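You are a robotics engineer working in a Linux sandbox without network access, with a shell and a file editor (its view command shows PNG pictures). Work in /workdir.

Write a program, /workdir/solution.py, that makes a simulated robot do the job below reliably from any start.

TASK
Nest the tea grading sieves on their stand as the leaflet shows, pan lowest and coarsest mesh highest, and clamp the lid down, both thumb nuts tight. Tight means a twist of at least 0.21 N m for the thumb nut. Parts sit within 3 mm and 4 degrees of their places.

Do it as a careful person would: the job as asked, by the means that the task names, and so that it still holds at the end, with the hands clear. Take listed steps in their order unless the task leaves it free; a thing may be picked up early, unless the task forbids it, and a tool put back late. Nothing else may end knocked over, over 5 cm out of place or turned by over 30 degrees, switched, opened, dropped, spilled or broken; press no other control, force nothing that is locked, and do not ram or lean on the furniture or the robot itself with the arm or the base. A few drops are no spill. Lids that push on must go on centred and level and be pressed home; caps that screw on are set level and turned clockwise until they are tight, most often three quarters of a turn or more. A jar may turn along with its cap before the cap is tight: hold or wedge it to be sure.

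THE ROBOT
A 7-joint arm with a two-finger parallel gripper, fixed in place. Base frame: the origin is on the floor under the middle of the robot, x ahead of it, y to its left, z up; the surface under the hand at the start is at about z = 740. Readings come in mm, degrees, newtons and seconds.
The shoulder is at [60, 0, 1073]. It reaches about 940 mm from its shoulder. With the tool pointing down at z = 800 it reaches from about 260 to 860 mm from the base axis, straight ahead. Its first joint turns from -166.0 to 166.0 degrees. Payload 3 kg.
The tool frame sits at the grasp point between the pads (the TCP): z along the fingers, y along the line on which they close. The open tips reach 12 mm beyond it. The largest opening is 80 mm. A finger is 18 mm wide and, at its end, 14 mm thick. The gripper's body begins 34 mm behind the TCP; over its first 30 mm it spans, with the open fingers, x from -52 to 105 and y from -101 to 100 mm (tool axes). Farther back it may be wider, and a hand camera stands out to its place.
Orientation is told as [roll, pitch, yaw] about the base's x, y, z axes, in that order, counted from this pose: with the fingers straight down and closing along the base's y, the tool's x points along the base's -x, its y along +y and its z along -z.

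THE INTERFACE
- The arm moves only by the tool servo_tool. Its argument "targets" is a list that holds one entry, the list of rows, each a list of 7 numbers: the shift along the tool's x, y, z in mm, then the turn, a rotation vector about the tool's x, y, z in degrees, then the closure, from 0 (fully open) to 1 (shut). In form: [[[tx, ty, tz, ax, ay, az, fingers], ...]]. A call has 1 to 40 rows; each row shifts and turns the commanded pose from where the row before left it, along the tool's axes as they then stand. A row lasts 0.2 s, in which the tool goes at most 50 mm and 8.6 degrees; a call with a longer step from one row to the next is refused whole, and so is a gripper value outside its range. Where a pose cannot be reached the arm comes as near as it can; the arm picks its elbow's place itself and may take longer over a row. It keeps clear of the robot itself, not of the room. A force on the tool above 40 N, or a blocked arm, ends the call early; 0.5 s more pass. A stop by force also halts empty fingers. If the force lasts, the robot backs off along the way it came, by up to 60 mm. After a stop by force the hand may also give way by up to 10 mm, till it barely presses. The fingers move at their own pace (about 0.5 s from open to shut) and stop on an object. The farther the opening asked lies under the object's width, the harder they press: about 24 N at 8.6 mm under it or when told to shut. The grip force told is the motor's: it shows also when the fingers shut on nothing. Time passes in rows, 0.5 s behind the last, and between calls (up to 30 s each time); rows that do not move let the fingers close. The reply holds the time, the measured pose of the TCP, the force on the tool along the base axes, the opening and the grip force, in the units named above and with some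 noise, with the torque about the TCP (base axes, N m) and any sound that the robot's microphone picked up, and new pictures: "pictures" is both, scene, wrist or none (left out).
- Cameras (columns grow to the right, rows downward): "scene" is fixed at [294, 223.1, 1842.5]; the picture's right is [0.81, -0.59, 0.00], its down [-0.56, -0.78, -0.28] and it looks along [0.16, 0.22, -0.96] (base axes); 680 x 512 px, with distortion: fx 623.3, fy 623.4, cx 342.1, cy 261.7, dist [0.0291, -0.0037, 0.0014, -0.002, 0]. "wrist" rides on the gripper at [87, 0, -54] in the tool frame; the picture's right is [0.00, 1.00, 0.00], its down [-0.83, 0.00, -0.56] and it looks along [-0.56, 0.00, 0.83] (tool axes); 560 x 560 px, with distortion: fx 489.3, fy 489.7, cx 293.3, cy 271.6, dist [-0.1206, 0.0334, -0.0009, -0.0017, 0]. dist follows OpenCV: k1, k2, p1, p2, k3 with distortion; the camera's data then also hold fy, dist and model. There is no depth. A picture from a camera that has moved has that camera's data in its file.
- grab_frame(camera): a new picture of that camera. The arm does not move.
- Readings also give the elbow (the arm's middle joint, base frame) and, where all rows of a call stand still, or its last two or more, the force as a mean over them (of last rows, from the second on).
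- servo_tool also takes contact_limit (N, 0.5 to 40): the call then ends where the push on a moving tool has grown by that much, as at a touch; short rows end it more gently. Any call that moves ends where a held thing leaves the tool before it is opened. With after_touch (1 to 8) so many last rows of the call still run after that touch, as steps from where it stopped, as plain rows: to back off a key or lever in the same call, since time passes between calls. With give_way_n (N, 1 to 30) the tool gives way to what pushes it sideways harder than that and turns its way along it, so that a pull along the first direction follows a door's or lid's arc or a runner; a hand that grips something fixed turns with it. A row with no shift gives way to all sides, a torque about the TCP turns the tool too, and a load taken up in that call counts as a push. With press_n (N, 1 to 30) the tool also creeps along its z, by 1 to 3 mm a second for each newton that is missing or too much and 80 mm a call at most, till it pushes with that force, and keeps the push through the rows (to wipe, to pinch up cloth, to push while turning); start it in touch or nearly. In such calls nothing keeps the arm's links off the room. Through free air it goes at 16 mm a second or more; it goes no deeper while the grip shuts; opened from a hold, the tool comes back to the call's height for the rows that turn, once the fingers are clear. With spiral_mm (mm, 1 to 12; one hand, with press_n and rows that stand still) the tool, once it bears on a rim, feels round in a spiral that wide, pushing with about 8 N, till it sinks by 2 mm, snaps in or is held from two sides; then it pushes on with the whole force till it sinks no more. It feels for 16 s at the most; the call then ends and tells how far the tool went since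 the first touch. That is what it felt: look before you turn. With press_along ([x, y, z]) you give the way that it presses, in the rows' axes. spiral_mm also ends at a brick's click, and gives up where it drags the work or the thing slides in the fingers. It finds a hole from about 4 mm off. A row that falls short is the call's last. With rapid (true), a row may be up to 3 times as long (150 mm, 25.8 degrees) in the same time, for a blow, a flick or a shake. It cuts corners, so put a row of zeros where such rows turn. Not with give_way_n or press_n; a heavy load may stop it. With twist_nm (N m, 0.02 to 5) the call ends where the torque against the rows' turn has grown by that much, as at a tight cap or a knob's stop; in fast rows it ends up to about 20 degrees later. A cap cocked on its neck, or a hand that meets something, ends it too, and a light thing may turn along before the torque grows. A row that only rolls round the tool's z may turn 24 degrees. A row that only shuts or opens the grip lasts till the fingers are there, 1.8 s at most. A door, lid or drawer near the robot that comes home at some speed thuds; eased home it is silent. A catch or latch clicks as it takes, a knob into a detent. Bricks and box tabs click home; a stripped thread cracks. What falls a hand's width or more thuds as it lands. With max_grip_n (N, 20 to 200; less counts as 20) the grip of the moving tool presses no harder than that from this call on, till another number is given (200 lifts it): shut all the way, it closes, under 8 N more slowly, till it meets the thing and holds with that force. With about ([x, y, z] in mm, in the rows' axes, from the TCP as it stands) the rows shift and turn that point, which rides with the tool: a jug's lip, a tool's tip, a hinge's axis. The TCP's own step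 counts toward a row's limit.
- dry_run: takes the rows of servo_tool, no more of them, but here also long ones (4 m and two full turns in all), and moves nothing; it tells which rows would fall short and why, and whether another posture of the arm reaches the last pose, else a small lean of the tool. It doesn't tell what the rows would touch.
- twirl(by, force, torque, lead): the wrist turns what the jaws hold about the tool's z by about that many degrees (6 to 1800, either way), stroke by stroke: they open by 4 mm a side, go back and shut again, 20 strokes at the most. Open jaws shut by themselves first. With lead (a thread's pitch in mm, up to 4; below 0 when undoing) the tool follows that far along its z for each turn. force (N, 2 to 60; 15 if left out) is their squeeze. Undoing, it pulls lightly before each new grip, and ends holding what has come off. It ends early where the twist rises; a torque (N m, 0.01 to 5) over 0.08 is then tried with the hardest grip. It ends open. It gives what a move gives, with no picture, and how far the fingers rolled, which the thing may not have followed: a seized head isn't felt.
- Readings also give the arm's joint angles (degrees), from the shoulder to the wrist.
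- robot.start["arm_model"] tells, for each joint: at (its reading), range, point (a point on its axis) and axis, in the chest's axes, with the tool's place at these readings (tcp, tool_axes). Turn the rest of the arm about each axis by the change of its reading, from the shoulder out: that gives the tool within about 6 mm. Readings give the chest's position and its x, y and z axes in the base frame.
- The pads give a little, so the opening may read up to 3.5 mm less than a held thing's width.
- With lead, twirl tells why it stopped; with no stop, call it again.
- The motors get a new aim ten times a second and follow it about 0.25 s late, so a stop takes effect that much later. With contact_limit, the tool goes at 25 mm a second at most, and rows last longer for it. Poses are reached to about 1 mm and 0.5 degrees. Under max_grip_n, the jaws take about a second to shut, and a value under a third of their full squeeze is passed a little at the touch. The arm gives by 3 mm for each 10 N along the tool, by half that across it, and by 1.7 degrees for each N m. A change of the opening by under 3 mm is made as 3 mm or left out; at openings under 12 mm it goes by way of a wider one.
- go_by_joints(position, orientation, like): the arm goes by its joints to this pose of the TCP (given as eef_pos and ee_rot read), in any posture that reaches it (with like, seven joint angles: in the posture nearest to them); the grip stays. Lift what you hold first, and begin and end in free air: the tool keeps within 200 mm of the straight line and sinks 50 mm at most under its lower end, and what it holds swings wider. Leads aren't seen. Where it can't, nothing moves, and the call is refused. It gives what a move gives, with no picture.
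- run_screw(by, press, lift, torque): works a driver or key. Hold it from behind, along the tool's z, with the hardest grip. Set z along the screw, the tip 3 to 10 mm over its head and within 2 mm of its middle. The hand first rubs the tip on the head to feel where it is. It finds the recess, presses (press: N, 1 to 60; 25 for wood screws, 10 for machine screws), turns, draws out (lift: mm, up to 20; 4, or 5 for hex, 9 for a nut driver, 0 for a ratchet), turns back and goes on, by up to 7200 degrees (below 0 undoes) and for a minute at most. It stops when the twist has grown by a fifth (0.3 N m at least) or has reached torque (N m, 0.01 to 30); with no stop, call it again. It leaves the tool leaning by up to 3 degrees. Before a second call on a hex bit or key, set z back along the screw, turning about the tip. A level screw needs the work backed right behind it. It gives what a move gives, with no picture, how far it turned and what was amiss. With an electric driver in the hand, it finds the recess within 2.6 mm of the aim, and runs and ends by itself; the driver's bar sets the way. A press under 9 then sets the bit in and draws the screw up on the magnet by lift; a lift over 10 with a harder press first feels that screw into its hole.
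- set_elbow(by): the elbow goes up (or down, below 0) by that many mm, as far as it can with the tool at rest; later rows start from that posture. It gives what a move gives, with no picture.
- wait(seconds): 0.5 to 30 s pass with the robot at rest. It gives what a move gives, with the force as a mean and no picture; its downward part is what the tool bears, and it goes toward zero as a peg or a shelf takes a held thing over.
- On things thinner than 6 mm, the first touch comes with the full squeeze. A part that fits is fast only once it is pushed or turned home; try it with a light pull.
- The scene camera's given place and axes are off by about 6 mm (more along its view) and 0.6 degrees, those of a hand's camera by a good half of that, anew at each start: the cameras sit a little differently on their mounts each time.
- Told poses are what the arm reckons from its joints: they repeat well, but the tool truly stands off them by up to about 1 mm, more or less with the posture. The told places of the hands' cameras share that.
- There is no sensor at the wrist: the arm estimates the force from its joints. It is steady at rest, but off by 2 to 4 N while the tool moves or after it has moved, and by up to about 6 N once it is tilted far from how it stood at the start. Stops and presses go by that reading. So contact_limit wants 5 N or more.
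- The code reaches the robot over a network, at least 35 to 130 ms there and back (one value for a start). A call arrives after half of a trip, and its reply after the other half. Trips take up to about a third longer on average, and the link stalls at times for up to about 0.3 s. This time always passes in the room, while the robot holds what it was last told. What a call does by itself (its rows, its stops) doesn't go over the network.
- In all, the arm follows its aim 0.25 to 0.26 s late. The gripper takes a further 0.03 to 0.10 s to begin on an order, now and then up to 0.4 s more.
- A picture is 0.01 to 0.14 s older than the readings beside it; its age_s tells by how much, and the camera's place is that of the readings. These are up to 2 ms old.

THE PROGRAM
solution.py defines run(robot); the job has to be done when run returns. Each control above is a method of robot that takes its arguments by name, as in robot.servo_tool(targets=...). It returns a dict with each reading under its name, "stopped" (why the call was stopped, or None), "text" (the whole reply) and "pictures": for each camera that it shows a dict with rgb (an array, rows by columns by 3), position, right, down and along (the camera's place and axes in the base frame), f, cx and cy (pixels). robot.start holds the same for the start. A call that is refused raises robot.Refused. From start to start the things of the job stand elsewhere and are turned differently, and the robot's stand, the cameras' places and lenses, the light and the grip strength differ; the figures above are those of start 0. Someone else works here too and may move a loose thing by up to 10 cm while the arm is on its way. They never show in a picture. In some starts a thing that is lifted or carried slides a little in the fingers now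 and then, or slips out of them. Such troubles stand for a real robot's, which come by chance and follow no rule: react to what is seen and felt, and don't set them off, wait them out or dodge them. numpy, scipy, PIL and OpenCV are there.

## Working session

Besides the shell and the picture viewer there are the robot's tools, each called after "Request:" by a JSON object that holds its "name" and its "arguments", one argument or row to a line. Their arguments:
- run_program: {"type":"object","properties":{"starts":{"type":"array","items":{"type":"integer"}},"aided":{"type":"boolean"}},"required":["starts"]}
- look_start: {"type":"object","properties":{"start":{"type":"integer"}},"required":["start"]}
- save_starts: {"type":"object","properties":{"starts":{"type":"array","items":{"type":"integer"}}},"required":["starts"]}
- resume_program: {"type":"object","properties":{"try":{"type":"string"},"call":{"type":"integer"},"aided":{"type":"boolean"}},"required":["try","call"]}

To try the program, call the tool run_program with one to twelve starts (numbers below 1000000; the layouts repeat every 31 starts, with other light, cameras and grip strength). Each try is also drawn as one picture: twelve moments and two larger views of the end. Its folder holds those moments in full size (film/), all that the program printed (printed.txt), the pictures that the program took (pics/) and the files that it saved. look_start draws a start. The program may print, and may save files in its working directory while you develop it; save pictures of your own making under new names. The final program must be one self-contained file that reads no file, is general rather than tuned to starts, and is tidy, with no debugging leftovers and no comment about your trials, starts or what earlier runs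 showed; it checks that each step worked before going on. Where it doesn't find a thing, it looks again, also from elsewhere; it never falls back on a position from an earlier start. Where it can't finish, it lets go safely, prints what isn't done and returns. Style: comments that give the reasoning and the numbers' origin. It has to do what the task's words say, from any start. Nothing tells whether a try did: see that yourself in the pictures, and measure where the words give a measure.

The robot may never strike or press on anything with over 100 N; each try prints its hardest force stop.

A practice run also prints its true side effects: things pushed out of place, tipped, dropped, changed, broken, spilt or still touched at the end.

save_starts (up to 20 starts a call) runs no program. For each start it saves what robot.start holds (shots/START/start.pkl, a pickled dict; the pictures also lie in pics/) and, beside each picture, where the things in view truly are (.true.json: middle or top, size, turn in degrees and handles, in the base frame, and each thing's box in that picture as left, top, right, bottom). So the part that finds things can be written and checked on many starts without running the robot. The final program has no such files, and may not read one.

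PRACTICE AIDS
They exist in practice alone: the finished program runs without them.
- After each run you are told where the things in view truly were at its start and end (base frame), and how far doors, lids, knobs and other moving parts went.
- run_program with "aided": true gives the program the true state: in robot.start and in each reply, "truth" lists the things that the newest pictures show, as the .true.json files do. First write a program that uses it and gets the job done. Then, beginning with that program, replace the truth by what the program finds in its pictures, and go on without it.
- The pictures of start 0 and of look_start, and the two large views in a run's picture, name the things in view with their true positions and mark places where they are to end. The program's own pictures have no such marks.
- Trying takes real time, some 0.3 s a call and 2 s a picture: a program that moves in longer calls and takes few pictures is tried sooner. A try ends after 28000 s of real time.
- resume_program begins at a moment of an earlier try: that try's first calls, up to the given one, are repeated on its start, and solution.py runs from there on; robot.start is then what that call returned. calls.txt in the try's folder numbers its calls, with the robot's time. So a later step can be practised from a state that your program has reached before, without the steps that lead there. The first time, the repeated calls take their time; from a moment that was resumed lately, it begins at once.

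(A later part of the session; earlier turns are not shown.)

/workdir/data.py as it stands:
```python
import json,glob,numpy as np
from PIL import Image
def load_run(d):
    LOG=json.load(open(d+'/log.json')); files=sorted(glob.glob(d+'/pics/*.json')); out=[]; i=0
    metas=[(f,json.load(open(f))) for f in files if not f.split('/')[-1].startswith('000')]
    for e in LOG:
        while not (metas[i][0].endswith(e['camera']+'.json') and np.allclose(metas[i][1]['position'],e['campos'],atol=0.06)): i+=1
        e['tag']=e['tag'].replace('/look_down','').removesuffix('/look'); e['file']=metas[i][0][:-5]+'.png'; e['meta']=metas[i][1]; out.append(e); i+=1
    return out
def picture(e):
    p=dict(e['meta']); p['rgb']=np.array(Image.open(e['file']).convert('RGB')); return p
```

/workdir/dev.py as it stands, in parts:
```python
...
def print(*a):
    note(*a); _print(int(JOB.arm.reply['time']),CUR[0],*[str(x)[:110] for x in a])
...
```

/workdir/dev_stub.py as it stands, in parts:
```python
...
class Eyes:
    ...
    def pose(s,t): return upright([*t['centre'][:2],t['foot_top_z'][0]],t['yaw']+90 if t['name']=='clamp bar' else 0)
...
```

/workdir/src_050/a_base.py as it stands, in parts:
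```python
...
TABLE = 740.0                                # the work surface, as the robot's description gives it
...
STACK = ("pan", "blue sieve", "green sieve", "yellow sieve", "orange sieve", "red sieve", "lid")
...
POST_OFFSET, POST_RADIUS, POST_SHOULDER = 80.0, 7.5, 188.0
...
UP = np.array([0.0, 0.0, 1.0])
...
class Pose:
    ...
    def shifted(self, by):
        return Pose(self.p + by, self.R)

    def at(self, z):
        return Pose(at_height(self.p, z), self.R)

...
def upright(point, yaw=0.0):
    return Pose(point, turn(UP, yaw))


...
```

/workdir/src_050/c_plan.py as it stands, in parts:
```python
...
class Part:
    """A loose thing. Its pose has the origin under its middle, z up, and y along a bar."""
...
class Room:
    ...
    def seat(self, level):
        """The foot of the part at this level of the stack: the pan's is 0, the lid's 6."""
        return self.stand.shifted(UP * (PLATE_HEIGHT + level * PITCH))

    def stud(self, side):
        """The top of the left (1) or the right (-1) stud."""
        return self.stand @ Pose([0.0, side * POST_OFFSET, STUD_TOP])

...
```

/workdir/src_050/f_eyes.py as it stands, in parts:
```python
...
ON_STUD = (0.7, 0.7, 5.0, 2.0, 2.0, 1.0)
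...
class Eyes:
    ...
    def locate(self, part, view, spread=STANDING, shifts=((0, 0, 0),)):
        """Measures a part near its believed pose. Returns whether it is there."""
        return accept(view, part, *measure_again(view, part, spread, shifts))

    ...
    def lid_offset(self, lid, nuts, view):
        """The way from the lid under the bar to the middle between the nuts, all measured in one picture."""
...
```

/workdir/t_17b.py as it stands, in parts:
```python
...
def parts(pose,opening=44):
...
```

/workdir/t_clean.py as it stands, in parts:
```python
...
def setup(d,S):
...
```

Request:
{"name": "run_program", "arguments": {
  "starts": [248,249,250,251,252,253,254,255,256,257,258,259]
}}

```text
start 248: the program ran to its end; ended at 854 s after 370 calls; force stops 0; side effects: none; picture: runs/050_start248/film.png
truly, at the start (base frame, mm): sieve stand middle [555.0, 557.0, 849.0], turned -55.0 degrees; brass pan middle [698.0, 124.0, 756.0], turned -1.0 degrees; blue sieve middle [430.0, 699.0, 756.0], turned -45.0 degrees; green sieve middle [605.0, 341.0, 756.0], turned 38.0 degrees; yellow sieve middle [350.0, 815.0, 756.0], turned -129.0 degrees; orange sieve middle [706.0, 424.0, 756.0], turned -42.0 degrees; red sieve middle [262.0, 567.0, 756.0], turned 159.0 degrees; sieve lid middle [129.0, 684.0, 753.0], turned -35.0 degrees; clamp bar middle [432.0, 460.0, 758.0], turned -41.0 degrees; thumb nut middle [640.0, 219.0, 748.0], turned -59.0 degrees; thumb nut middle [503.0, 259.0, 748.0], turned 97.0 degrees; bar rest middle [432.0, 460.0, 746.0], turned -41.0 degrees
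truly, at the end (base frame, mm): sieve stand middle [554.0, 557.0, 849.0], turned -55.0 degrees; brass pan middle [554.0, 557.0, 772.0], turned 28.0 degrees; blue sieve middle [555.0, 558.0, 796.0], turned -55.0 degrees; green sieve middle [555.0, 557.0, 820.0], turned 47.0 degrees; yellow sieve middle [555.0, 558.0, 844.0], turned -159.0 degrees; orange sieve middle [555.0, 558.0, 868.0], turned -33.0 degrees; red sieve middle [554.0, 557.0, 892.0], turned 133.0 degrees; sieve lid middle [555.0, 557.0, 913.0], turned -70.0 degrees; clamp bar middle [555.0, 557.0, 933.0], turned -55.0 degrees; thumb nut middle [508.0, 622.0, 946.0], turned -34.0 degrees; thumb nut middle [600.0, 491.0, 946.0], turned 99.0 degrees; bar rest middle [431.0, 460.0, 746.0], turned -41.0 degrees; leaflet middle [806.0, 634.0, 873.0], turned -37.0 degrees
The sieves are nested, the lid is clamped and both nuts are tight.

start 249: the program ran to its end; ended at 938 s after 389 calls; force stops 0; side effects: none; picture: runs/050_start249/film.png
truly, at the start (base frame, mm): sieve stand middle [687.0, 39.0, 849.0], turned -88.0 degrees; brass pan middle [882.0, -224.0, 756.0], turned -106.0 degrees; blue sieve middle [747.0, 275.0, 756.0], turned -110.0 degrees; green sieve middle [571.0, -153.0, 756.0], turned -88.0 degrees; yellow sieve middle [728.0, 501.0, 756.0], turned 173.0 degrees; orange sieve middle [737.0, -188.0, 756.0], turned -72.0 degrees; red sieve middle [580.0, 236.0, 756.0], turned -90.0 degrees; sieve lid middle [578.0, 378.0, 753.0], turned -160.0 degrees; clamp bar middle [545.0, 54.0, 758.0], turned -98.0 degrees; thumb nut middle [521.0, -388.0, 748.0], turned 171.0 degrees; thumb nut middle [564.0, -276.0, 748.0], turned 27.0 degrees
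truly, at the end (base frame, mm): sieve stand middle [687.0, 39.0, 849.0], turned -88.0 degrees; brass pan middle [687.0, 38.0, 772.0], turned -105.0 degrees; blue sieve middle [687.0, 39.0, 796.0], turned -129.0 degrees; green sieve middle [687.0, 39.0, 820.0], turned -67.0 degrees; yellow sieve middle [687.0, 39.0, 844.0], turned 140.0 degrees; orange sieve middle [686.0, 39.0, 868.0], turned -56.0 degrees; red sieve middle [686.0, 40.0, 892.0], turned -108.0 degrees; sieve lid middle [686.0, 39.0, 913.0], turned 167.0 degrees; clamp bar middle [686.0, 39.0, 933.0], turned -88.0 degrees; thumb nut middle [685.0, 119.0, 946.0], turned -161.0 degrees; thumb nut middle [690.0, -41.0, 946.0], turned 45.0 degrees; bar rest middle [545.0, 54.0, 746.0], turned -98.0 degrees; leaflet middle [956.0, 116.0, 873.0], turned -86.0 degrees
The sieves are nested, the lid is clamped and both nuts are tight.

start 250: the program ran to its end; ended at 898 s after 408 calls; force stops 0; side effects: none; picture: runs/050_start250/film.png
truly, at the start (base frame, mm): sieve stand middle [572.0, -452.0, 849.0], turned -126.0 degrees; brass pan middle [422.0, -663.0, 756.0], turned 50.0 degrees; blue sieve middle [765.0, -376.0, 756.0], turned 132.0 degrees; green sieve middle [413.0, -230.0, 756.0], turned -25.0 degrees; yellow sieve middle [775.0, -143.0, 756.0], turned 63.0 degrees; orange sieve middle [210.0, -606.0, 756.0], turned 86.0 degrees; red sieve middle [660.0, -248.0, 756.0], turned -132.0 degrees; sieve lid middle [592.0, -62.0, 753.0], turned -101.0 degrees; clamp bar middle [480.0, -352.0, 758.0], turned -138.0 degrees; thumb nut middle [362.0, -389.0, 748.0], turned 169.0 degrees; thumb nut middle [383.0, -461.0, 748.0], turned 44.0 degrees
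truly, at the end (base frame, mm): sieve stand middle [570.0, -451.0, 849.0], turned -126.0 degrees; brass pan middle [570.0, -451.0, 772.0], turned 72.0 degrees; blue sieve middle [571.0, -451.0, 796.0], turned 122.0 degrees; green sieve middle [571.0, -451.0, 820.0], turned -35.0 degrees; yellow sieve middle [571.0, -450.0, 844.0], turned 38.0 degrees; orange sieve middle [570.0, -450.0, 868.0], turned 120.0 degrees; red sieve middle [570.0, -451.0, 892.0], turned -152.0 degrees; sieve lid middle [569.0, -450.0, 913.0], turned -137.0 degrees; clamp bar middle [570.0, -450.0, 933.0], turned -126.0 degrees; thumb nut middle [617.0, -386.0, 946.0], turned 174.0 degrees; thumb nut middle [523.0, -515.0, 946.0], turned 41.0 degrees; bar rest middle [480.0, -352.0, 746.0], turned -138.0 degrees; leaflet middle [784.0, -627.0, 873.0], turned -138.0 degrees
Trouble: stopped in row 7: the held thing left the tool; the commanded pose is now the measured one
The sieves are nested, the lid is clamped and both nuts are tight.

start 251: the program ran to its end; ended at 969 s after 443 calls; force stops 0; side effects: none; picture: runs/050_start251/film.png
truly, at the start (base frame, mm): sieve stand middle [455.0, 538.0, 849.0], turned -49.0 degrees; brass pan middle [773.0, 370.0, 756.0], turned -59.0 degrees; blue sieve middle [341.0, 700.0, 756.0], turned -42.0 degrees; green sieve middle [343.0, 300.0, 756.0], turned -160.0 degrees; yellow sieve middle [156.0, 801.0, 756.0], turned -86.0 degrees; orange sieve middle [578.0, 358.0, 756.0], turned -34.0 degrees; red sieve middle [263.0, 602.0, 756.0], turned -45.0 degrees; sieve lid middle [109.0, 633.0, 753.0], turned 147.0 degrees; clamp bar middle [384.0, 441.0, 758.0], turned -52.0 degrees; thumb nut middle [676.0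, 275.0, 748.0], turned 43.0 degrees; thumb nut middle [531.0, 228.0, 748.0], turned 104.0 degrees; bar rest middle [384.0, 441.0, 746.0], turned -52.0 degrees
truly, at the end (base frame, mm): sieve stand middle [454.0, 538.0, 849.0], turned -49.0 degrees; brass pan middle [454.0, 539.0, 772.0], turned -32.0 degrees; blue sieve middle [454.0, 540.0, 796.0], turned -27.0 degrees; green sieve middle [454.0, 539.0, 820.0], turned -159.0 degrees; yellow sieve middle [454.0, 538.0, 844.0], turned -126.0 degrees; orange sieve middle [454.0, 539.0, 868.0], turned -14.0 degrees; red sieve middle [454.0, 539.0, 892.0], turned -65.0 degrees; sieve lid middle [454.0, 538.0, 913.0], turned 113.0 degrees; clamp bar middle [454.0, 538.0, 933.0], turned -49.0 degrees; thumb nut middle [402.0, 598.0, 946.0], turned 72.0 degrees; thumb nut middle [507.0, 478.0, 946.0], turned 102.0 degrees; bar rest middle [384.0, 441.0, 746.0], turned -52.0 degrees; leaflet middle [578.0, 785.0, 873.0], turned -36.0 degrees
Trouble: the pan has moved
Trouble: stopped in row 5: the held thing left the tool; the commanded pose is now the measured one
Trouble: the fingers met something beside the orange sieve
Trouble: stopped in row 8: the held thing left the tool; the commanded pose is now the measured one
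The sieves are nested, the lid is clamped and both nuts are tight.

start 252: the program ran to its end; ended at 925 s after 386 calls; force stops 0; side effects: none; picture: runs/050_start252/film.png
truly, at the start (base frame, mm): sieve stand middle [566.0, -424.0, 849.0], turned -135.0 degrees; brass pan middle [343.0, -644.0, 756.0], turned 79.0 degrees; blue sieve middle [755.0, -313.0, 756.0], turned -129.0 degrees; green sieve middle [281.0, -477.0, 756.0], turned 61.0 degrees; yellow sieve middle [841.0, -135.0, 756.0], turned 66.0 degrees; orange sieve middle [491.0, -591.0, 756.0], turned -135.0 degrees; red sieve middle [597.0, -177.0, 756.0], turned -147.0 degrees; sieve lid middle [677.0, -1.0, 753.0], turned 148.0 degrees; clamp bar middle [459.0, -335.0, 758.0], turned -144.0 degrees; thumb nut middle [153.0, -492.0, 748.0], turned 142.0 degrees; thumb nut middle [360.0, -288.0, 748.0], turned -144.0 degrees
truly, at the end (base frame, mm): sieve stand middle [565.0, -424.0, 849.0], turned -135.0 degrees; brass pan middle [566.0, -425.0, 772.0], turned 104.0 degrees; blue sieve middle [566.0, -424.0, 796.0], turned -145.0 degrees; green sieve middle [566.0, -425.0, 820.0], turned 86.0 degrees; yellow sieve middle [566.0, -425.0, 844.0], turned 36.0 degrees; orange sieve middle [567.0, -425.0, 868.0], turned -121.0 degrees; red sieve middle [567.0, -425.0, 892.0], turned -167.0 degrees; sieve lid middle [566.0, -424.0, 913.0], turned 108.0 degrees; clamp bar middle [566.0, -425.0, 933.0], turned -135.0 degrees; thumb nut middle [621.0, -367.0, 946.0], turned 174.0 degrees; thumb nut middle [509.0, -481.0, 946.0], turned -160.0 degrees; bar rest middle [459.0, -335.0, 746.0], turned -144.0 degrees; leaflet middle [724.0, -631.0, 873.0], turned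 -130.0 degrees
The sieves are nested, the lid is clamped and both nuts are tight.

start 253: the program ran to its end; ended at 865 s after 375 calls; force stops 0; side effects: none; picture: runs/050_start253/film.png
truly, at the start (base frame, mm): sieve stand middle [717.0, -16.0, 849.0], turned -104.0 degrees; brass pan middle [866.0, -329.0, 756.0], turned 80.0 degrees; blue sieve middle [709.0, 217.0, 756.0], turned -93.0 degrees; green sieve middle [461.0, -230.0, 756.0], turned 164.0 degrees; yellow sieve middle [749.0, 394.0, 756.0], turned 64.0 degrees; orange sieve middle [594.0, -444.0, 756.0], turned 95.0 degrees; red sieve middle [531.0, 199.0, 756.0], turned -129.0 degrees; sieve lid middle [525.0, 373.0, 753.0], turned -74.0 degrees; clamp bar middle [579.0, -17.0, 758.0], turned -98.0 degrees; thumb nut middle [469.0, -34.0, 748.0], turned -28.0 degrees; thumb nut middle [648.0, -344.0, 748.0], turned -21.0 degrees; bar rest middle [579.0, -17.0, 746.0], turned -98.0 degrees
truly, at the end (base frame, mm): sieve stand middle [716.0, -16.0, 849.0], turned -104.0 degrees; brass pan middle [716.0, -16.0, 772.0], turned 102.0 degrees; blue sieve middle [717.0, -15.0, 796.0], turned -122.0 degrees; green sieve middle [717.0, -16.0, 820.0], turned -174.0 degrees; yellow sieve middle [716.0, -16.0, 844.0], turned 27.0 degrees; orange sieve middle [716.0, -16.0, 868.0], turned 127.0 degrees; red sieve middle [716.0, -16.0, 892.0], turned -152.0 degrees; sieve lid middle [716.0, -16.0, 913.0], turned -112.0 degrees; clamp bar middle [717.0, -16.0, 933.0], turned 76.0 degrees; thumb nut middle [697.0, -94.0, 946.0], turned -41.0 degrees; thumb nut middle [735.0, 62.0, 946.0], turned 6.0 degrees; bar rest middle [579.0, -17.0, 746.0], turned -98.0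 degrees; leaflet middle [980.0, 14.0, 873.0], turned -93.0 degrees
The sieves are nested, the lid is clamped and both nuts are tight.

start 254: the program ran to its end; ended at 878 s after 384 calls; force stops 0; side effects: none; picture: runs/050_start254/film.png
truly, at the start (base frame, mm): sieve stand middle [588.0, 52.0, 849.0], turned -87.0 degrees; brass pan middle [762.0, -316.0, 756.0], turned 77.0 degrees; blue sieve middle [640.0, 280.0, 756.0], turned 11.0 degrees; green sieve middle [296.0, -79.0, 756.0], turned 18.0 degrees; yellow sieve middle [814.0, 428.0, 756.0], turned -61.0 degrees; orange sieve middle [580.0, -158.0, 756.0], turned -101.0 degrees; red sieve middle [435.0, 262.0, 756.0], turned 179.0 degrees; sieve lid middle [519.0, 481.0, 753.0], turned -77.0 degrees; clamp bar middle [471.0, 83.0, 758.0], turned -94.0 degrees; thumb nut middle [523.0, -285.0, 748.0], turned -69.0 degrees; thumb nut middle [447.0, -115.0, 748.0], turned -155.0 degrees; bar rest middle [471.0, 83.0, 746.0], turned -94.0 degrees
truly, at the end (base frame, mm): sieve stand middle [587.0, 52.0, 849.0], turned -87.0 degrees; brass pan middle [588.0, 52.0, 772.0], turned 110.0 degrees; blue sieve middle [587.0, 52.0, 796.0], turned -10.0 degrees; green sieve middle [587.0, 51.0, 820.0], turned 150.0 degrees; yellow sieve middle [587.0, 51.0, 844.0], turned -83.0 degrees; orange sieve middle [587.0, 52.0, 868.0], turned -78.0 degrees; red sieve middle [587.0, 52.0, 892.0], turned 147.0 degrees; sieve lid middle [586.0, 52.0, 913.0], turned -119.0 degrees; clamp bar middle [586.0, 52.0, 933.0], turned -87.0 degrees; thumb nut middle [582.0, 131.0, 946.0], turned -37.0 degrees; thumb nut middle [591.0, -28.0, 946.0], turned -154.0 degrees; bar rest middle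 [471.0, 83.0, 746.0], turned -94.0 degrees; leaflet middle [860.0, 109.0, 873.0], turned -93.0 degrees
The sieves are nested, the lid is clamped and both nuts are tight.

start 255: the program ran to its end; ended at 905 s after 380 calls; force stops 0; side effects: none; picture: runs/050_start255/film.png
truly, at the start (base frame, mm): sieve stand middle [571.0, -360.0, 849.0], turned -146.0 degrees; brass pan middle [214.0, -662.0, 756.0], turned -73.0 degrees; blue sieve middle [735.0, -238.0, 756.0], turned -141.0 degrees; green sieve middle [243.0, -434.0, 756.0], turned -75.0 degrees; yellow sieve middle [880.0, -122.0, 756.0], turned 34.0 degrees; orange sieve middle [443.0, -514.0, 756.0], turned -148.0 degrees; red sieve middle [588.0, -109.0, 756.0], turned -149.0 degrees; sieve lid middle [684.0, 77.0, 753.0], turned 138.0 degrees; clamp bar middle [458.0, -229.0, 758.0], turned -115.0 degrees; thumb nut middle [387.0, -361.0, 748.0], turned 168.0 degrees; thumb nut middle [301.0, -580.0, 748.0], turned -34.0 degrees; bar rest middle [458.0, -229.0, 746.0], turned -115.0 degrees; leaflet middle [682.0, -573.0, 873.0], turned -138.0 degrees
truly, at the end (base frame, mm): sieve stand middle [571.0, -360.0, 849.0], turned -146.0 degrees; brass pan middle [572.0, -361.0, 772.0], turned -43.0 degrees; blue sieve middle [572.0, -361.0, 796.0], turned -157.0 degrees; green sieve middle [572.0, -361.0, 820.0], turned -56.0 degrees; yellow sieve middle [572.0, -361.0, 844.0], turned -4.0 degrees; orange sieve middle [573.0, -361.0, 868.0], turned -144.0 degrees; red sieve middle [573.0, -361.0, 892.0], turned 178.0 degrees; sieve lid middle [573.0, -362.0, 913.0], turned 93.0 degrees; clamp bar middle [572.0, -361.0, 933.0], turned -146.0 degrees; thumb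 nut middle [505.0, -406.0, 946.0], turned 162.0 degrees; thumb nut middle [637.0, -315.0, 946.0], turned -10.0 degrees; bar rest middle [458.0, -229.0, 746.0], turned -115.0 degrees; leaflet middle [682.0, -573.0, 873.0], turned -138.0 degrees
The sieves are nested, the lid is clamped and both nuts are tight.

start 256: the program ran to its end; ended at 895 s after 400 calls; force stops 0; side effects: none; picture: runs/050_start256/film.png
truly, at the start (base frame, mm): sieve stand middle [576.0, 459.0, 849.0], turned -45.0 degrees; brass pan middle [711.0, 100.0, 756.0], turned 111.0 degrees; blue sieve middle [494.0, 649.0, 756.0], turned -48.0 degrees; green sieve middle [676.0, 277.0, 756.0], turned -46.0 degrees; yellow sieve middle [301.0, 687.0, 756.0], turned 161.0 degrees; orange sieve middle [774.0, 397.0, 756.0], turned -37.0 degrees; red sieve middle [381.0, 562.0, 756.0], turned -48.0 degrees; sieve lid middle [206.0, 496.0, 753.0], turned -150.0 degrees; clamp bar middle [486.0, 336.0, 758.0], turned -57.0 degrees; thumb nut middle [528.0, 193.0, 748.0], turned -14.0 degrees; thumb nut middle [838.0, 200.0, 748.0], turned -76.0 degrees; bar rest middle [486.0, 336.0, 746.0], turned -57.0 degrees
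truly, at the end (base frame, mm): sieve stand middle [575.0, 457.0, 849.0], turned -45.0 degrees; brass pan middle [575.0, 458.0, 772.0], turned 141.0 degrees; blue sieve middle [575.0, 458.0, 796.0], turned -62.0 degrees; green sieve middle [575.0, 458.0, 820.0], turned -30.0 degrees; yellow sieve middle [575.0, 459.0, 844.0], turned 132.0 degrees; orange sieve middle [575.0, 458.0, 868.0], turned -26.0 degrees; red sieve middle [574.0, 458.0, 892.0], turned -67.0 degrees; sieve lid middle [574.0, 457.0, 913.0], turned -180.0 degrees; clamp bar middle [575.0, 458.0, 933.0], turned -45.0 degrees; thumb nut middle [631.0, 401.0, 946.0], turned -12.0 degrees; thumb nut middle [519.0, 514.0, 946.0], turned -60.0 degrees; bar rest middle [486.0, 336.0, 746.0], turned -57.0 degrees; leaflet middle [807.0, 654.0, 873.0], turned -53.0 degrees
Trouble: the nut has to be laid down for a better grip
The sieves are nested, the lid is clamped and both nuts are tight.

start 257: the program ran to its end; ended at 922 s after 402 calls; force stops 0; side effects: none; picture: runs/050_start257/film.png
truly, at the start (base frame, mm): sieve stand middle [660.0, 113.0, 849.0], turned -90.0 degrees; brass pan middle [701.0, -236.0, 756.0], turned -90.0 degrees; blue sieve middle [698.0, 290.0, 756.0], turned -90.0 degrees; green sieve middle [497.0, -97.0, 756.0], turned -64.0 degrees; yellow sieve middle [789.0, 448.0, 756.0], turned -136.0 degrees; orange sieve middle [699.0, -81.0, 756.0], turned -85.0 degrees; red sieve middle [572.0, 315.0, 756.0], turned -94.0 degrees; sieve lid middle [436.0, 393.0, 753.0], turned 176.0 degrees; clamp bar middle [528.0, 103.0, 758.0], turned -101.0 degrees; thumb nut middle [575.0, -258.0, 748.0], turned 31.0 degrees; thumb nut middle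 [769.0, -352.0, 748.0], turned -101.0 degrees
truly, at the end (base frame, mm): sieve stand middle [659.0, 113.0, 849.0], turned -90.0 degrees; brass pan middle [661.0, 113.0, 772.0], turned -56.0 degrees; blue sieve middle [660.0, 113.0, 796.0], turned -102.0 degrees; green sieve middle [660.0, 113.0, 820.0], turned -44.0 degrees; yellow sieve middle [661.0, 113.0, 844.0], turned -157.0 degrees; orange sieve middle [661.0, 113.0, 868.0], turned -71.0 degrees; red sieve middle [661.0, 112.0, 892.0], turned -115.0 degrees; sieve lid middle [661.0, 112.0, 913.0], turned 141.0 degrees; clamp bar middle [660.0, 112.0, 933.0], turned -90.0 degrees; thumb nut middle [659.0, 33.0, 946.0], turned 60.0 degrees; thumb nut middle [659.0, 193.0, 946.0], turned -61.0 degrees; bar rest middle [528.0, 103.0, 746.0], turned -101.0 degrees; leaflet middle [870.0, -38.0, 873.0], turned -90.0 degrees
Trouble: the nut has to be laid down for a better grip
The sieves are nested, the lid is clamped and both nuts are tight.

start 258: the program ran to its end; ended at 969 s after 443 calls; force stops 0; side effects: none; picture: runs/050_start258/film.png
truly, at the start (base frame, mm): sieve stand middle [560.0, 492.0, 849.0], turned -44.0 degrees; brass pan middle [638.0, 18.0, 756.0], turned -144.0 degrees; blue sieve middle [325.0, 327.0, 756.0], turned 40.0 degrees; green sieve middle [511.0, 201.0, 756.0], turned 42.0 degrees; yellow sieve middle [427.0, 642.0, 756.0], turned -110.0 degrees; orange sieve middle [720.0, 404.0, 756.0], turned -47.0 degrees; red sieve middle [328.0, 524.0, 756.0], turned -31.0 degrees; sieve lid middle [179.0, 593.0, 753.0], turned 143.0 degrees; clamp bar middle [457.0, 385.0, 758.0], turned -31.0 degrees; thumb nut middle [605.0, 319.0,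 748.0], turned -145.0 degrees; thumb nut middle [777.0, 162.0, 748.0], turned 142.0 degrees; bar rest middle [457.0, 385.0, 746.0], turned -31.0 degrees
truly, at the end (base frame, mm): sieve stand middle [559.0, 492.0, 849.0], turned -44.0 degrees; brass pan middle [560.0, 492.0, 772.0], turned -104.0 degrees; blue sieve middle [559.0, 493.0, 796.0], turned 31.0 degrees; green sieve middle [560.0, 493.0, 820.0], turned 63.0 degrees; yellow sieve middle [560.0, 493.0, 844.0], turned -123.0 degrees; orange sieve middle [560.0, 493.0, 868.0], turned -35.0 degrees; red sieve middle [560.0, 492.0, 892.0], turned -46.0 degrees; sieve lid middle [559.0, 492.0, 913.0], turned 109.0 degrees; clamp bar middle [560.0, 493.0, 933.0], turned -44.0 degrees; thumb nut middle [617.0, 437.0, 946.0], turned -170.0 degrees; thumb nut middle [502.0, 548.0, 946.0], turned 162.0 degrees; bar rest middle [457.0, 385.0, 746.0], turned -31.0 degrees; leaflet middle [708.0, 652.0, 873.0], turned -45.0 degrees
Trouble: stopped in row 6: the held thing left the tool; the commanded pose is now the measured one
Trouble: stopped in row 7: the held thing left the tool; the commanded pose is now the measured one
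The sieves are nested, the lid is clamped and both nuts are tight.

start 259: the program ran to its end; ended at 1009 s after 426 calls; force stops 0; side effects: none; picture: runs/050_start259/film.png
truly, at the start (base frame, mm): sieve stand middle [621.0, -140.0, 849.0], turned -80.0 degrees; brass pan middle [704.0, -510.0, 756.0], turned -98.0 degrees; blue sieve middle [639.0, 74.0, 756.0], turned 179.0 degrees; green sieve middle [364.0, -440.0, 756.0], turned 113.0 degrees; yellow sieve middle [835.0, 161.0, 756.0], turned -144.0 degrees; orange sieve middle [599.0, -347.0, 756.0], turned -78.0 degrees; red sieve middle [436.0, 37.0, 756.0], turned -3.0 degrees; sieve lid middle [514.0, 230.0, 753.0], turned -124.0 degrees; clamp bar middle [482.0, -172.0, 758.0], turned -87.0 degrees; thumb nut middle [386.0, -111.0, 748.0], turned 80.0 degrees; thumb nut middle [567.0, -490.0, 748.0], turned 49.0 degrees; bar rest middle [482.0, -172.0, 746.0], turned -87.0 degrees
truly, at the end (base frame, mm): sieve stand middle [621.0, -140.0, 849.0], turned -80.0 degrees; brass pan middle [621.0, -141.0, 772.0], turned -68.0 degrees; blue sieve middle [621.0, -140.0, 796.0], turned 173.0 degrees; green sieve middle [621.0, -141.0, 820.0], turned 157.0 degrees; yellow sieve middle [622.0, -142.0, 844.0], turned -148.0 degrees; orange sieve middle [623.0, -141.0, 868.0], turned -52.0 degrees; red sieve middle [622.0, -141.0, 892.0], turned -24.0 degrees; sieve lid middle [622.0, -142.0, 913.0], turned -165.0 degrees; clamp bar middle [621.0, -141.0, 933.0], turned -80.0 degrees; thumb nut middle [635.0, -219.0, 946.0], turned 84.0 degrees; thumb nut middle [607.0, -62.0, 946.0], turned 74.0 degrees; bar rest middle [482.0, -172.0, 746.0], turned -87.0 degrees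; leaflet middle [874.0, -176.0, 873.0], turned -76.0 degrees
Trouble: the yellow sieve has moved
Trouble: stopped in row 6: the held thing left the tool; the commanded pose is now the measured one
The sieves are nested, the lid is clamped and both nuts are tight.
```

```bash
cd /workdir && tail -14 runs/050_start255/calls.txt; for s in 248 249 250 251 252 253 254 255 256 257 258 259; do echo $s $(awk '/twirl/{n=$1} END{print $1-n}' runs/050_start$s/calls.txt) calls after the last twirl; done; cat off.py; sed -n 1,60p t_clean.py
```

```text
367 863.3 s servo_tool
368 881.0 s twirl
369 882.3 s servo_tool
370 884.5 s servo_tool
371 884.6 s grab_frame
372 885.5 s servo_tool
373 886.4 s servo_tool
374 898.9 s twirl
375 899.9 s servo_tool
376 900.9 s servo_tool
377 901.0 s grab_frame
378 903.1 s servo_tool
379 905.0 s go_by_joints
380 905.1 s grab_frame
248 6 calls after the last twirl
249 6 calls after the last twirl
250 6 calls after the last twirl
251 6 calls after the last twirl
252 16 calls after the last twirl
253 6 calls after the last twirl
254 6 calls after the last twirl
255 6 calls after the last twirl
256 6 calls after the last twirl
257 19 calls after the last twirl
258 6 calls after the last twirl
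259 6 calls after the last twirl
import os,sys,time,pickle,json,glob
from data import *
exec(''.join(open(f).read() for f in sorted(glob.glob(os.environ.get('SRC','src')+'/[a-f]_*.py'))))
np.set_printoptions(precision=2,suppress=True,linewidth=200)
KIND={'brass pan':'pan','sieve lid':'lid','thumb nut':'nut','clamp bar':'bar'}
RUNS=sorted(d[:-9] for d in glob.glob('runs/*/log.json'))
def tool(e): return Pose(e['p'],e['R'])
def view(e,table=None,mount=None):
    v=View(picture(e)); v.hide_fingers(tool(e),e['width'])
    if mount is not None: v.pose=v.told.nudged(mount)
    if table is not None: v.classify(table)
    return v
def tpose(t):
    foot=[*t['centre'][:2],t['foot_top_z'][0]]
    if t['name']=='sieve stand': return upright(foot,bearing(foot)+wrap(t['yaw']+90-bearing(foot),180))
    return upright(foot,t['yaw']+90 if t['name']=='clamp bar' else 0)
def draw(v,pose,model,k=1,reach=3):
    im=cv2.resize(v.rgb.astype(np.uint8),None,fx=k,fy=k,interpolation=cv2.INTER_CUBIC)
    P,px,n,f,num=find_edges(v,pose,model(pose.local(v.pose.p)),reach)
    for u,x in zip(px,f): cv2.circle(im,tuple(int(round((c+.5)*k-.5)) for c in u),1,(0,255,0) if abs(x)<1.5 else (255,0,0),-1)
    return im[...,::-1]

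class Fake:
    pass
def eyes_for(d):
    st=pickle.load(open('shots/0/start.pkl','rb')); arm=Fake(); arm.kin=Kinematics(st); room=Room(arm.kin); robot=Fake(); E=Eyes(robot,arm,room)
    def at(e):
        arm.pose=tool(e); arm.width=e['width']; arm.reply={'joint angles':e['q']}; robot.grab_frame=lambda camera:{'pictures':{camera:picture(e)}}
    return E,at
def tname(t): return KIND.get(t['name'],t['name'])
def restore(d,e):
    """Eyes and room as they were at a logged picture."""
    E,at=eyes_for(d); at(e); E.mount=np.array(e['mount']); E.table=None if e['table'] is None else np.array(e['table'])
    if e['stand']: E.room.stand=upright(e['stand'][:3],e['stand'][3])
    for n,placed,p,R in e['parts']:
        q=Part(n.split()[-1],Pose(p,R)); q.name=n; q.placed=placed; E.room.parts.append(q)
    return E
# offline replay of a clean run's pictures: calibration, then the lid's offset in the last ones
from off import *
def setup(d,S):
    files=sorted(glob.glob(d+'/pics/*_wrist.png'))[1:]; n=int(d.split('start')[-1])%31
    def pic(f):
        p=json.load(open(f[:-4]+'.json')); p['rgb']=np.array(Image.open(f).convert('RGB')); return p
    st=pickle.load(open(f'shots/{n}/start.pkl','rb'))
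    T0=Pose(st['eef_pos'],Rotation.from_euler('xyz',st['ee_rot'],degrees=True).as_matrix()@TOOL_DOWN); rel=T0.inverse()@View(st['pictures']['wrist']).told
    arm=Fake(); arm.kin=Kinematics(st); room=Room(arm.kin); robot=Fake(); E=Eyes(robot,arm,room)
    def look(f,w=44):
        p=pic(f); arm.pose=View(p).told@rel.inverse(); arm.width=w; robot.grab_frame=lambda camera:{'pictures':{'wrist':p}}; return E.look()
    room.stand=S; E.scene=v=View(pic(sorted(glob.glob(d+'/pics/*_scene.png'))[1])); v.classify(table_colour(v))
    E.calibrate([look(f,80) for f in files[:6]])
    return E,look,files
if __name__=='__main__':
    E,look,files=setup('runs/047_start242',upright([535,480,740],49)); room=E.room; S=room.stand
    print(E.mount,E.table,S.p,S.yaw,room.leaflet.p,room.leaflet.yaw)
    def add(n,pose):
        q=Part(n.split()[-1],pose); q.name=n; q.placed=True; room.parts.append(q); return q
    P=[add(n,room.seat(l)) for l,n in enumerate(STACK)]; bar=add('bar',S.shifted(UP*POST_SHOULDER))
    nuts=[add('nut',room.stud(s).at(TABLE+198)) for s in (-1,1)]
    for f in files[-3:]:
        v=look(f); back=E.lid_offset(P[-1],nuts,v)
        print(f,'back',S.R.T@back,'lid',S.local(P[-1].pose.p),'nuts',[S.local(n.pose.p) for n in nuts])
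        v=look(f); v.cover(P[-1].pose.apply(P[-1].outline())); print('  stand',S.local(measure(v,'stand',S,STANDING)[1].p))
```

View /workdir/runs/050_start255/film.png

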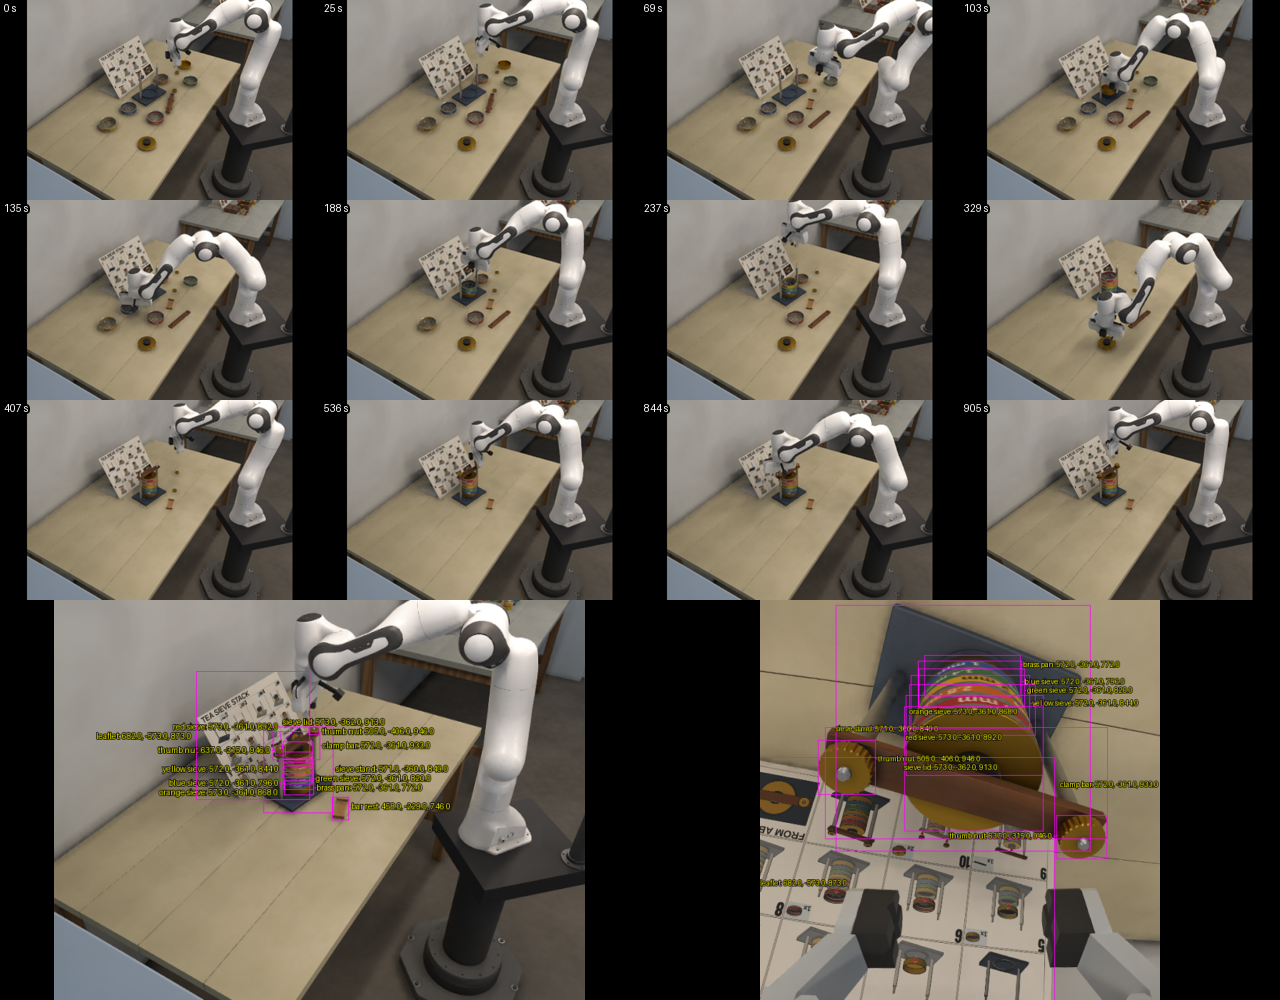

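```bash
cd /workdir && cat > t_end.py <<'E'
from t_clean import *
R={248:(555,557,-55),249:(687,39,-88),250:(572,-452,-126),251:(455,538,-49),252:(566,-424,-135),253:(717,-16,-104),254:(588,52,-87),255:(571,-360,-146),256:(576,459,-45),257:(660,113,-90),258:(560,492,-44),259:(621,-140,-80)}
def one(s):
    x,y,w=R[s]; d=f'runs/050_start{s}'
    try:
        E,look,files=setup(d,upright([x,y,740],w+90)); room=E.room; S=room.stand
        def add(n,pose):
            q=Part(n.split()[-1],pose); q.name=n; q.placed=True; room.parts.append(q); return q
        P=[add(n,room.seat(l)) for l,n in enumerate(STACK)]; bar=add('bar',S.shifted(UP*POST_SHOULDER))
        nuts=[add('nut',room.stud(k).at(TABLE+198)) for k in (-1,1)]
        out=[]
        for f in files[-(2 if s in(252,257) else 1):]:
            back=E.lid_offset(P[-1],nuts,look(f)); out.append(f'{np.linalg.norm(back):.2f} {back[:2]}')
        zs=[]
        for n in nuts:
            E.locate(n,look(files[-1]),ON_STUD); zs.append(round(n.pose.p[2]-938,1))
        return s,out,'nuts over bar',zs
    except Exception as e: return s,repr(e)
if __name__=='__main__':
    from multiprocessing import Pool
    for r in Pool(4).map(one,sorted(R)): print(*r)
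E
timeout 550 python t_end.py
```

```text
248 ['0.50 [-0.14  0.48]'] nuts over bar [np.float64(-0.4), np.float64(-0.5)]
249 ['1.61 [ 1.57 -0.38]'] nuts over bar [np.float64(-0.3), np.float64(-0.2)]
250 ['1.12 [ 0.64 -0.92]'] nuts over bar [np.float64(-0.5), np.float64(-0.4)]
251 ['0.98 [ 0.97 -0.16]'] nuts over bar [np.float64(-0.5), np.float64(-0.4)]
252 ['2.73 [-1.88  1.98]', '0.66 [-0.66 -0.05]'] nuts over bar [np.float64(-0.4), np.float64(-0.4)]
253 ['0.37 [-0.22 -0.3 ]'] nuts over bar [np.float64(-0.3), np.float64(-0.3)]
254 ['0.96 [ 0.91 -0.3 ]'] nuts over bar [np.float64(-0.3), np.float64(-0.3)]
255 ['1.90 [-1.37  1.32]'] nuts over bar [np.float64(-0.5), np.float64(-0.3)]
256 ['0.72 [0.58 0.43]'] nuts over bar [np.float64(-0.3), np.float64(-0.5)]
257 ['2.33 [-2.21  0.75]', '1.13 [-1.    0.52]'] nuts over bar [np.float64(-0.6), np.float64(-0.5)]
258 ['0.58 [0.57 0.09]'] nuts over bar [np.float64(-0.1), np.float64(-0.2)]
259 ['1.65 [-0.92  1.37]'] nuts over bar [np.float64(-0.2), np.float64(-0.5)]
```

```bash
cd /workdir && cmp solution.py runs/050_start259/solution.py && echo same as the last run; grep -n "^import\|^from" solution.py; grep -n "print(" solution.py; grep -n -i "open(\|pickle\|truth\|debug\|todo\|trial\|earlier run\|start [0-9]" solution.py; sed -n 1,30p solution.py; cat runs/050_start2*/printed.txt | sed 's/row [0-9]*/row N/' | sort | uniq -c
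```

```text
same as the last run
5:import itertools
7:import cv2
8:import numpy as np
9:from scipy.spatial.transform import Rotation
1836:                print(f"Trouble: {trouble}")
1854:            print(f"The hand could not withdraw: {trouble}")
1864:        print("Not done: " + ", ".join(step[0] for step in left))
1866:        print("The sieves are nested, the lid is clamped and both nuts are tight.")
"""Nest the tea sieves on their stand, put the lid and the clamp bar on, and tighten both thumb nuts.

Lengths are in mm, angles in degrees and forces in N, in the base frame unless a name says otherwise.
"""
import itertools

import cv2
import numpy as np
from scipy.spatial.transform import Rotation

# ----------------------------------------------------------------------------------------------
# The kit. Sizes are those of the parts, measured in close pictures; heights count from a part's foot.
# ----------------------------------------------------------------------------------------------
TABLE = 740.0                                # the work surface, as the robot's description gives it
# The leaflet's order. The bands read 1, 1.4, 2, 2.8 and 4 mm, so the coarsest mesh ends highest.
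STACK = ("pan", "blue sieve", "green sieve", "yellow sieve", "orange sieve", "red sieve", "lid")
RING_RADIUS, RING_INSIDE, RING_HEIGHT, RIM_BEVEL = 52.0, 48.6, 32.0, 2.0
SKIRT = 8.0                                  # the narrower foot that enters the ring below
PITCH = RING_HEIGHT - SKIRT                  # what each nested ring adds to the stack
WALL_RADIUS = (RING_RADIUS + RING_INSIDE) / 2
OUTER_BAND, INNER_BAND = (11.0, 27.0), (17.0, 26.0)    # the heights of a sieve's coloured bands
LID_PLATE, LID_HEIGHT, KNOB_RADIUS = 11.0, 27.0, 20.8
BAR_LENGTH, BAR_WIDTH, BAR_HEIGHT, BAR_HOLE = 196.0, 28.0, 10.0, 5.3
REST_LENGTH, REST_WIDTH, REST_HEIGHT = 100.0, 40.0, 13.0
NUT_RADIUS, NUT_HEIGHT, NUT_HOLE = 16.0, 17.0, 4.3
BOSS_RADIUS, BOSS_HEIGHT = 9.0, 6.4          # the foot under a nut's knurled disc
PLATE_LENGTH, PLATE_WIDTH, PLATE_HEIGHT = 210.0, 136.0, 16.0
POST_OFFSET, POST_RADIUS, POST_SHOULDER = 80.0, 7.5, 188.0
SEAT_RADIUS, SEAT_TOP = 55.8, 23.0           # the ring on the plate that takes the pan
STUD_RADIUS, STUD_TIP, STUD_TOP, THREAD_PITCH = 4.0, 2.8, 219.0, 1.25
     12 The sieves are nested, the lid is clamped and both nuts are tight.
      6 Trouble: stopped in row N: the held thing left the tool; the commanded pose is now the measured one
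      1 Trouble: the fingers met something beside the orange sieve
      2 Trouble: the nut has to be laid down for a better grip
      1 Trouble: the pan has moved
      1 Trouble: the yellow sieve has moved
```

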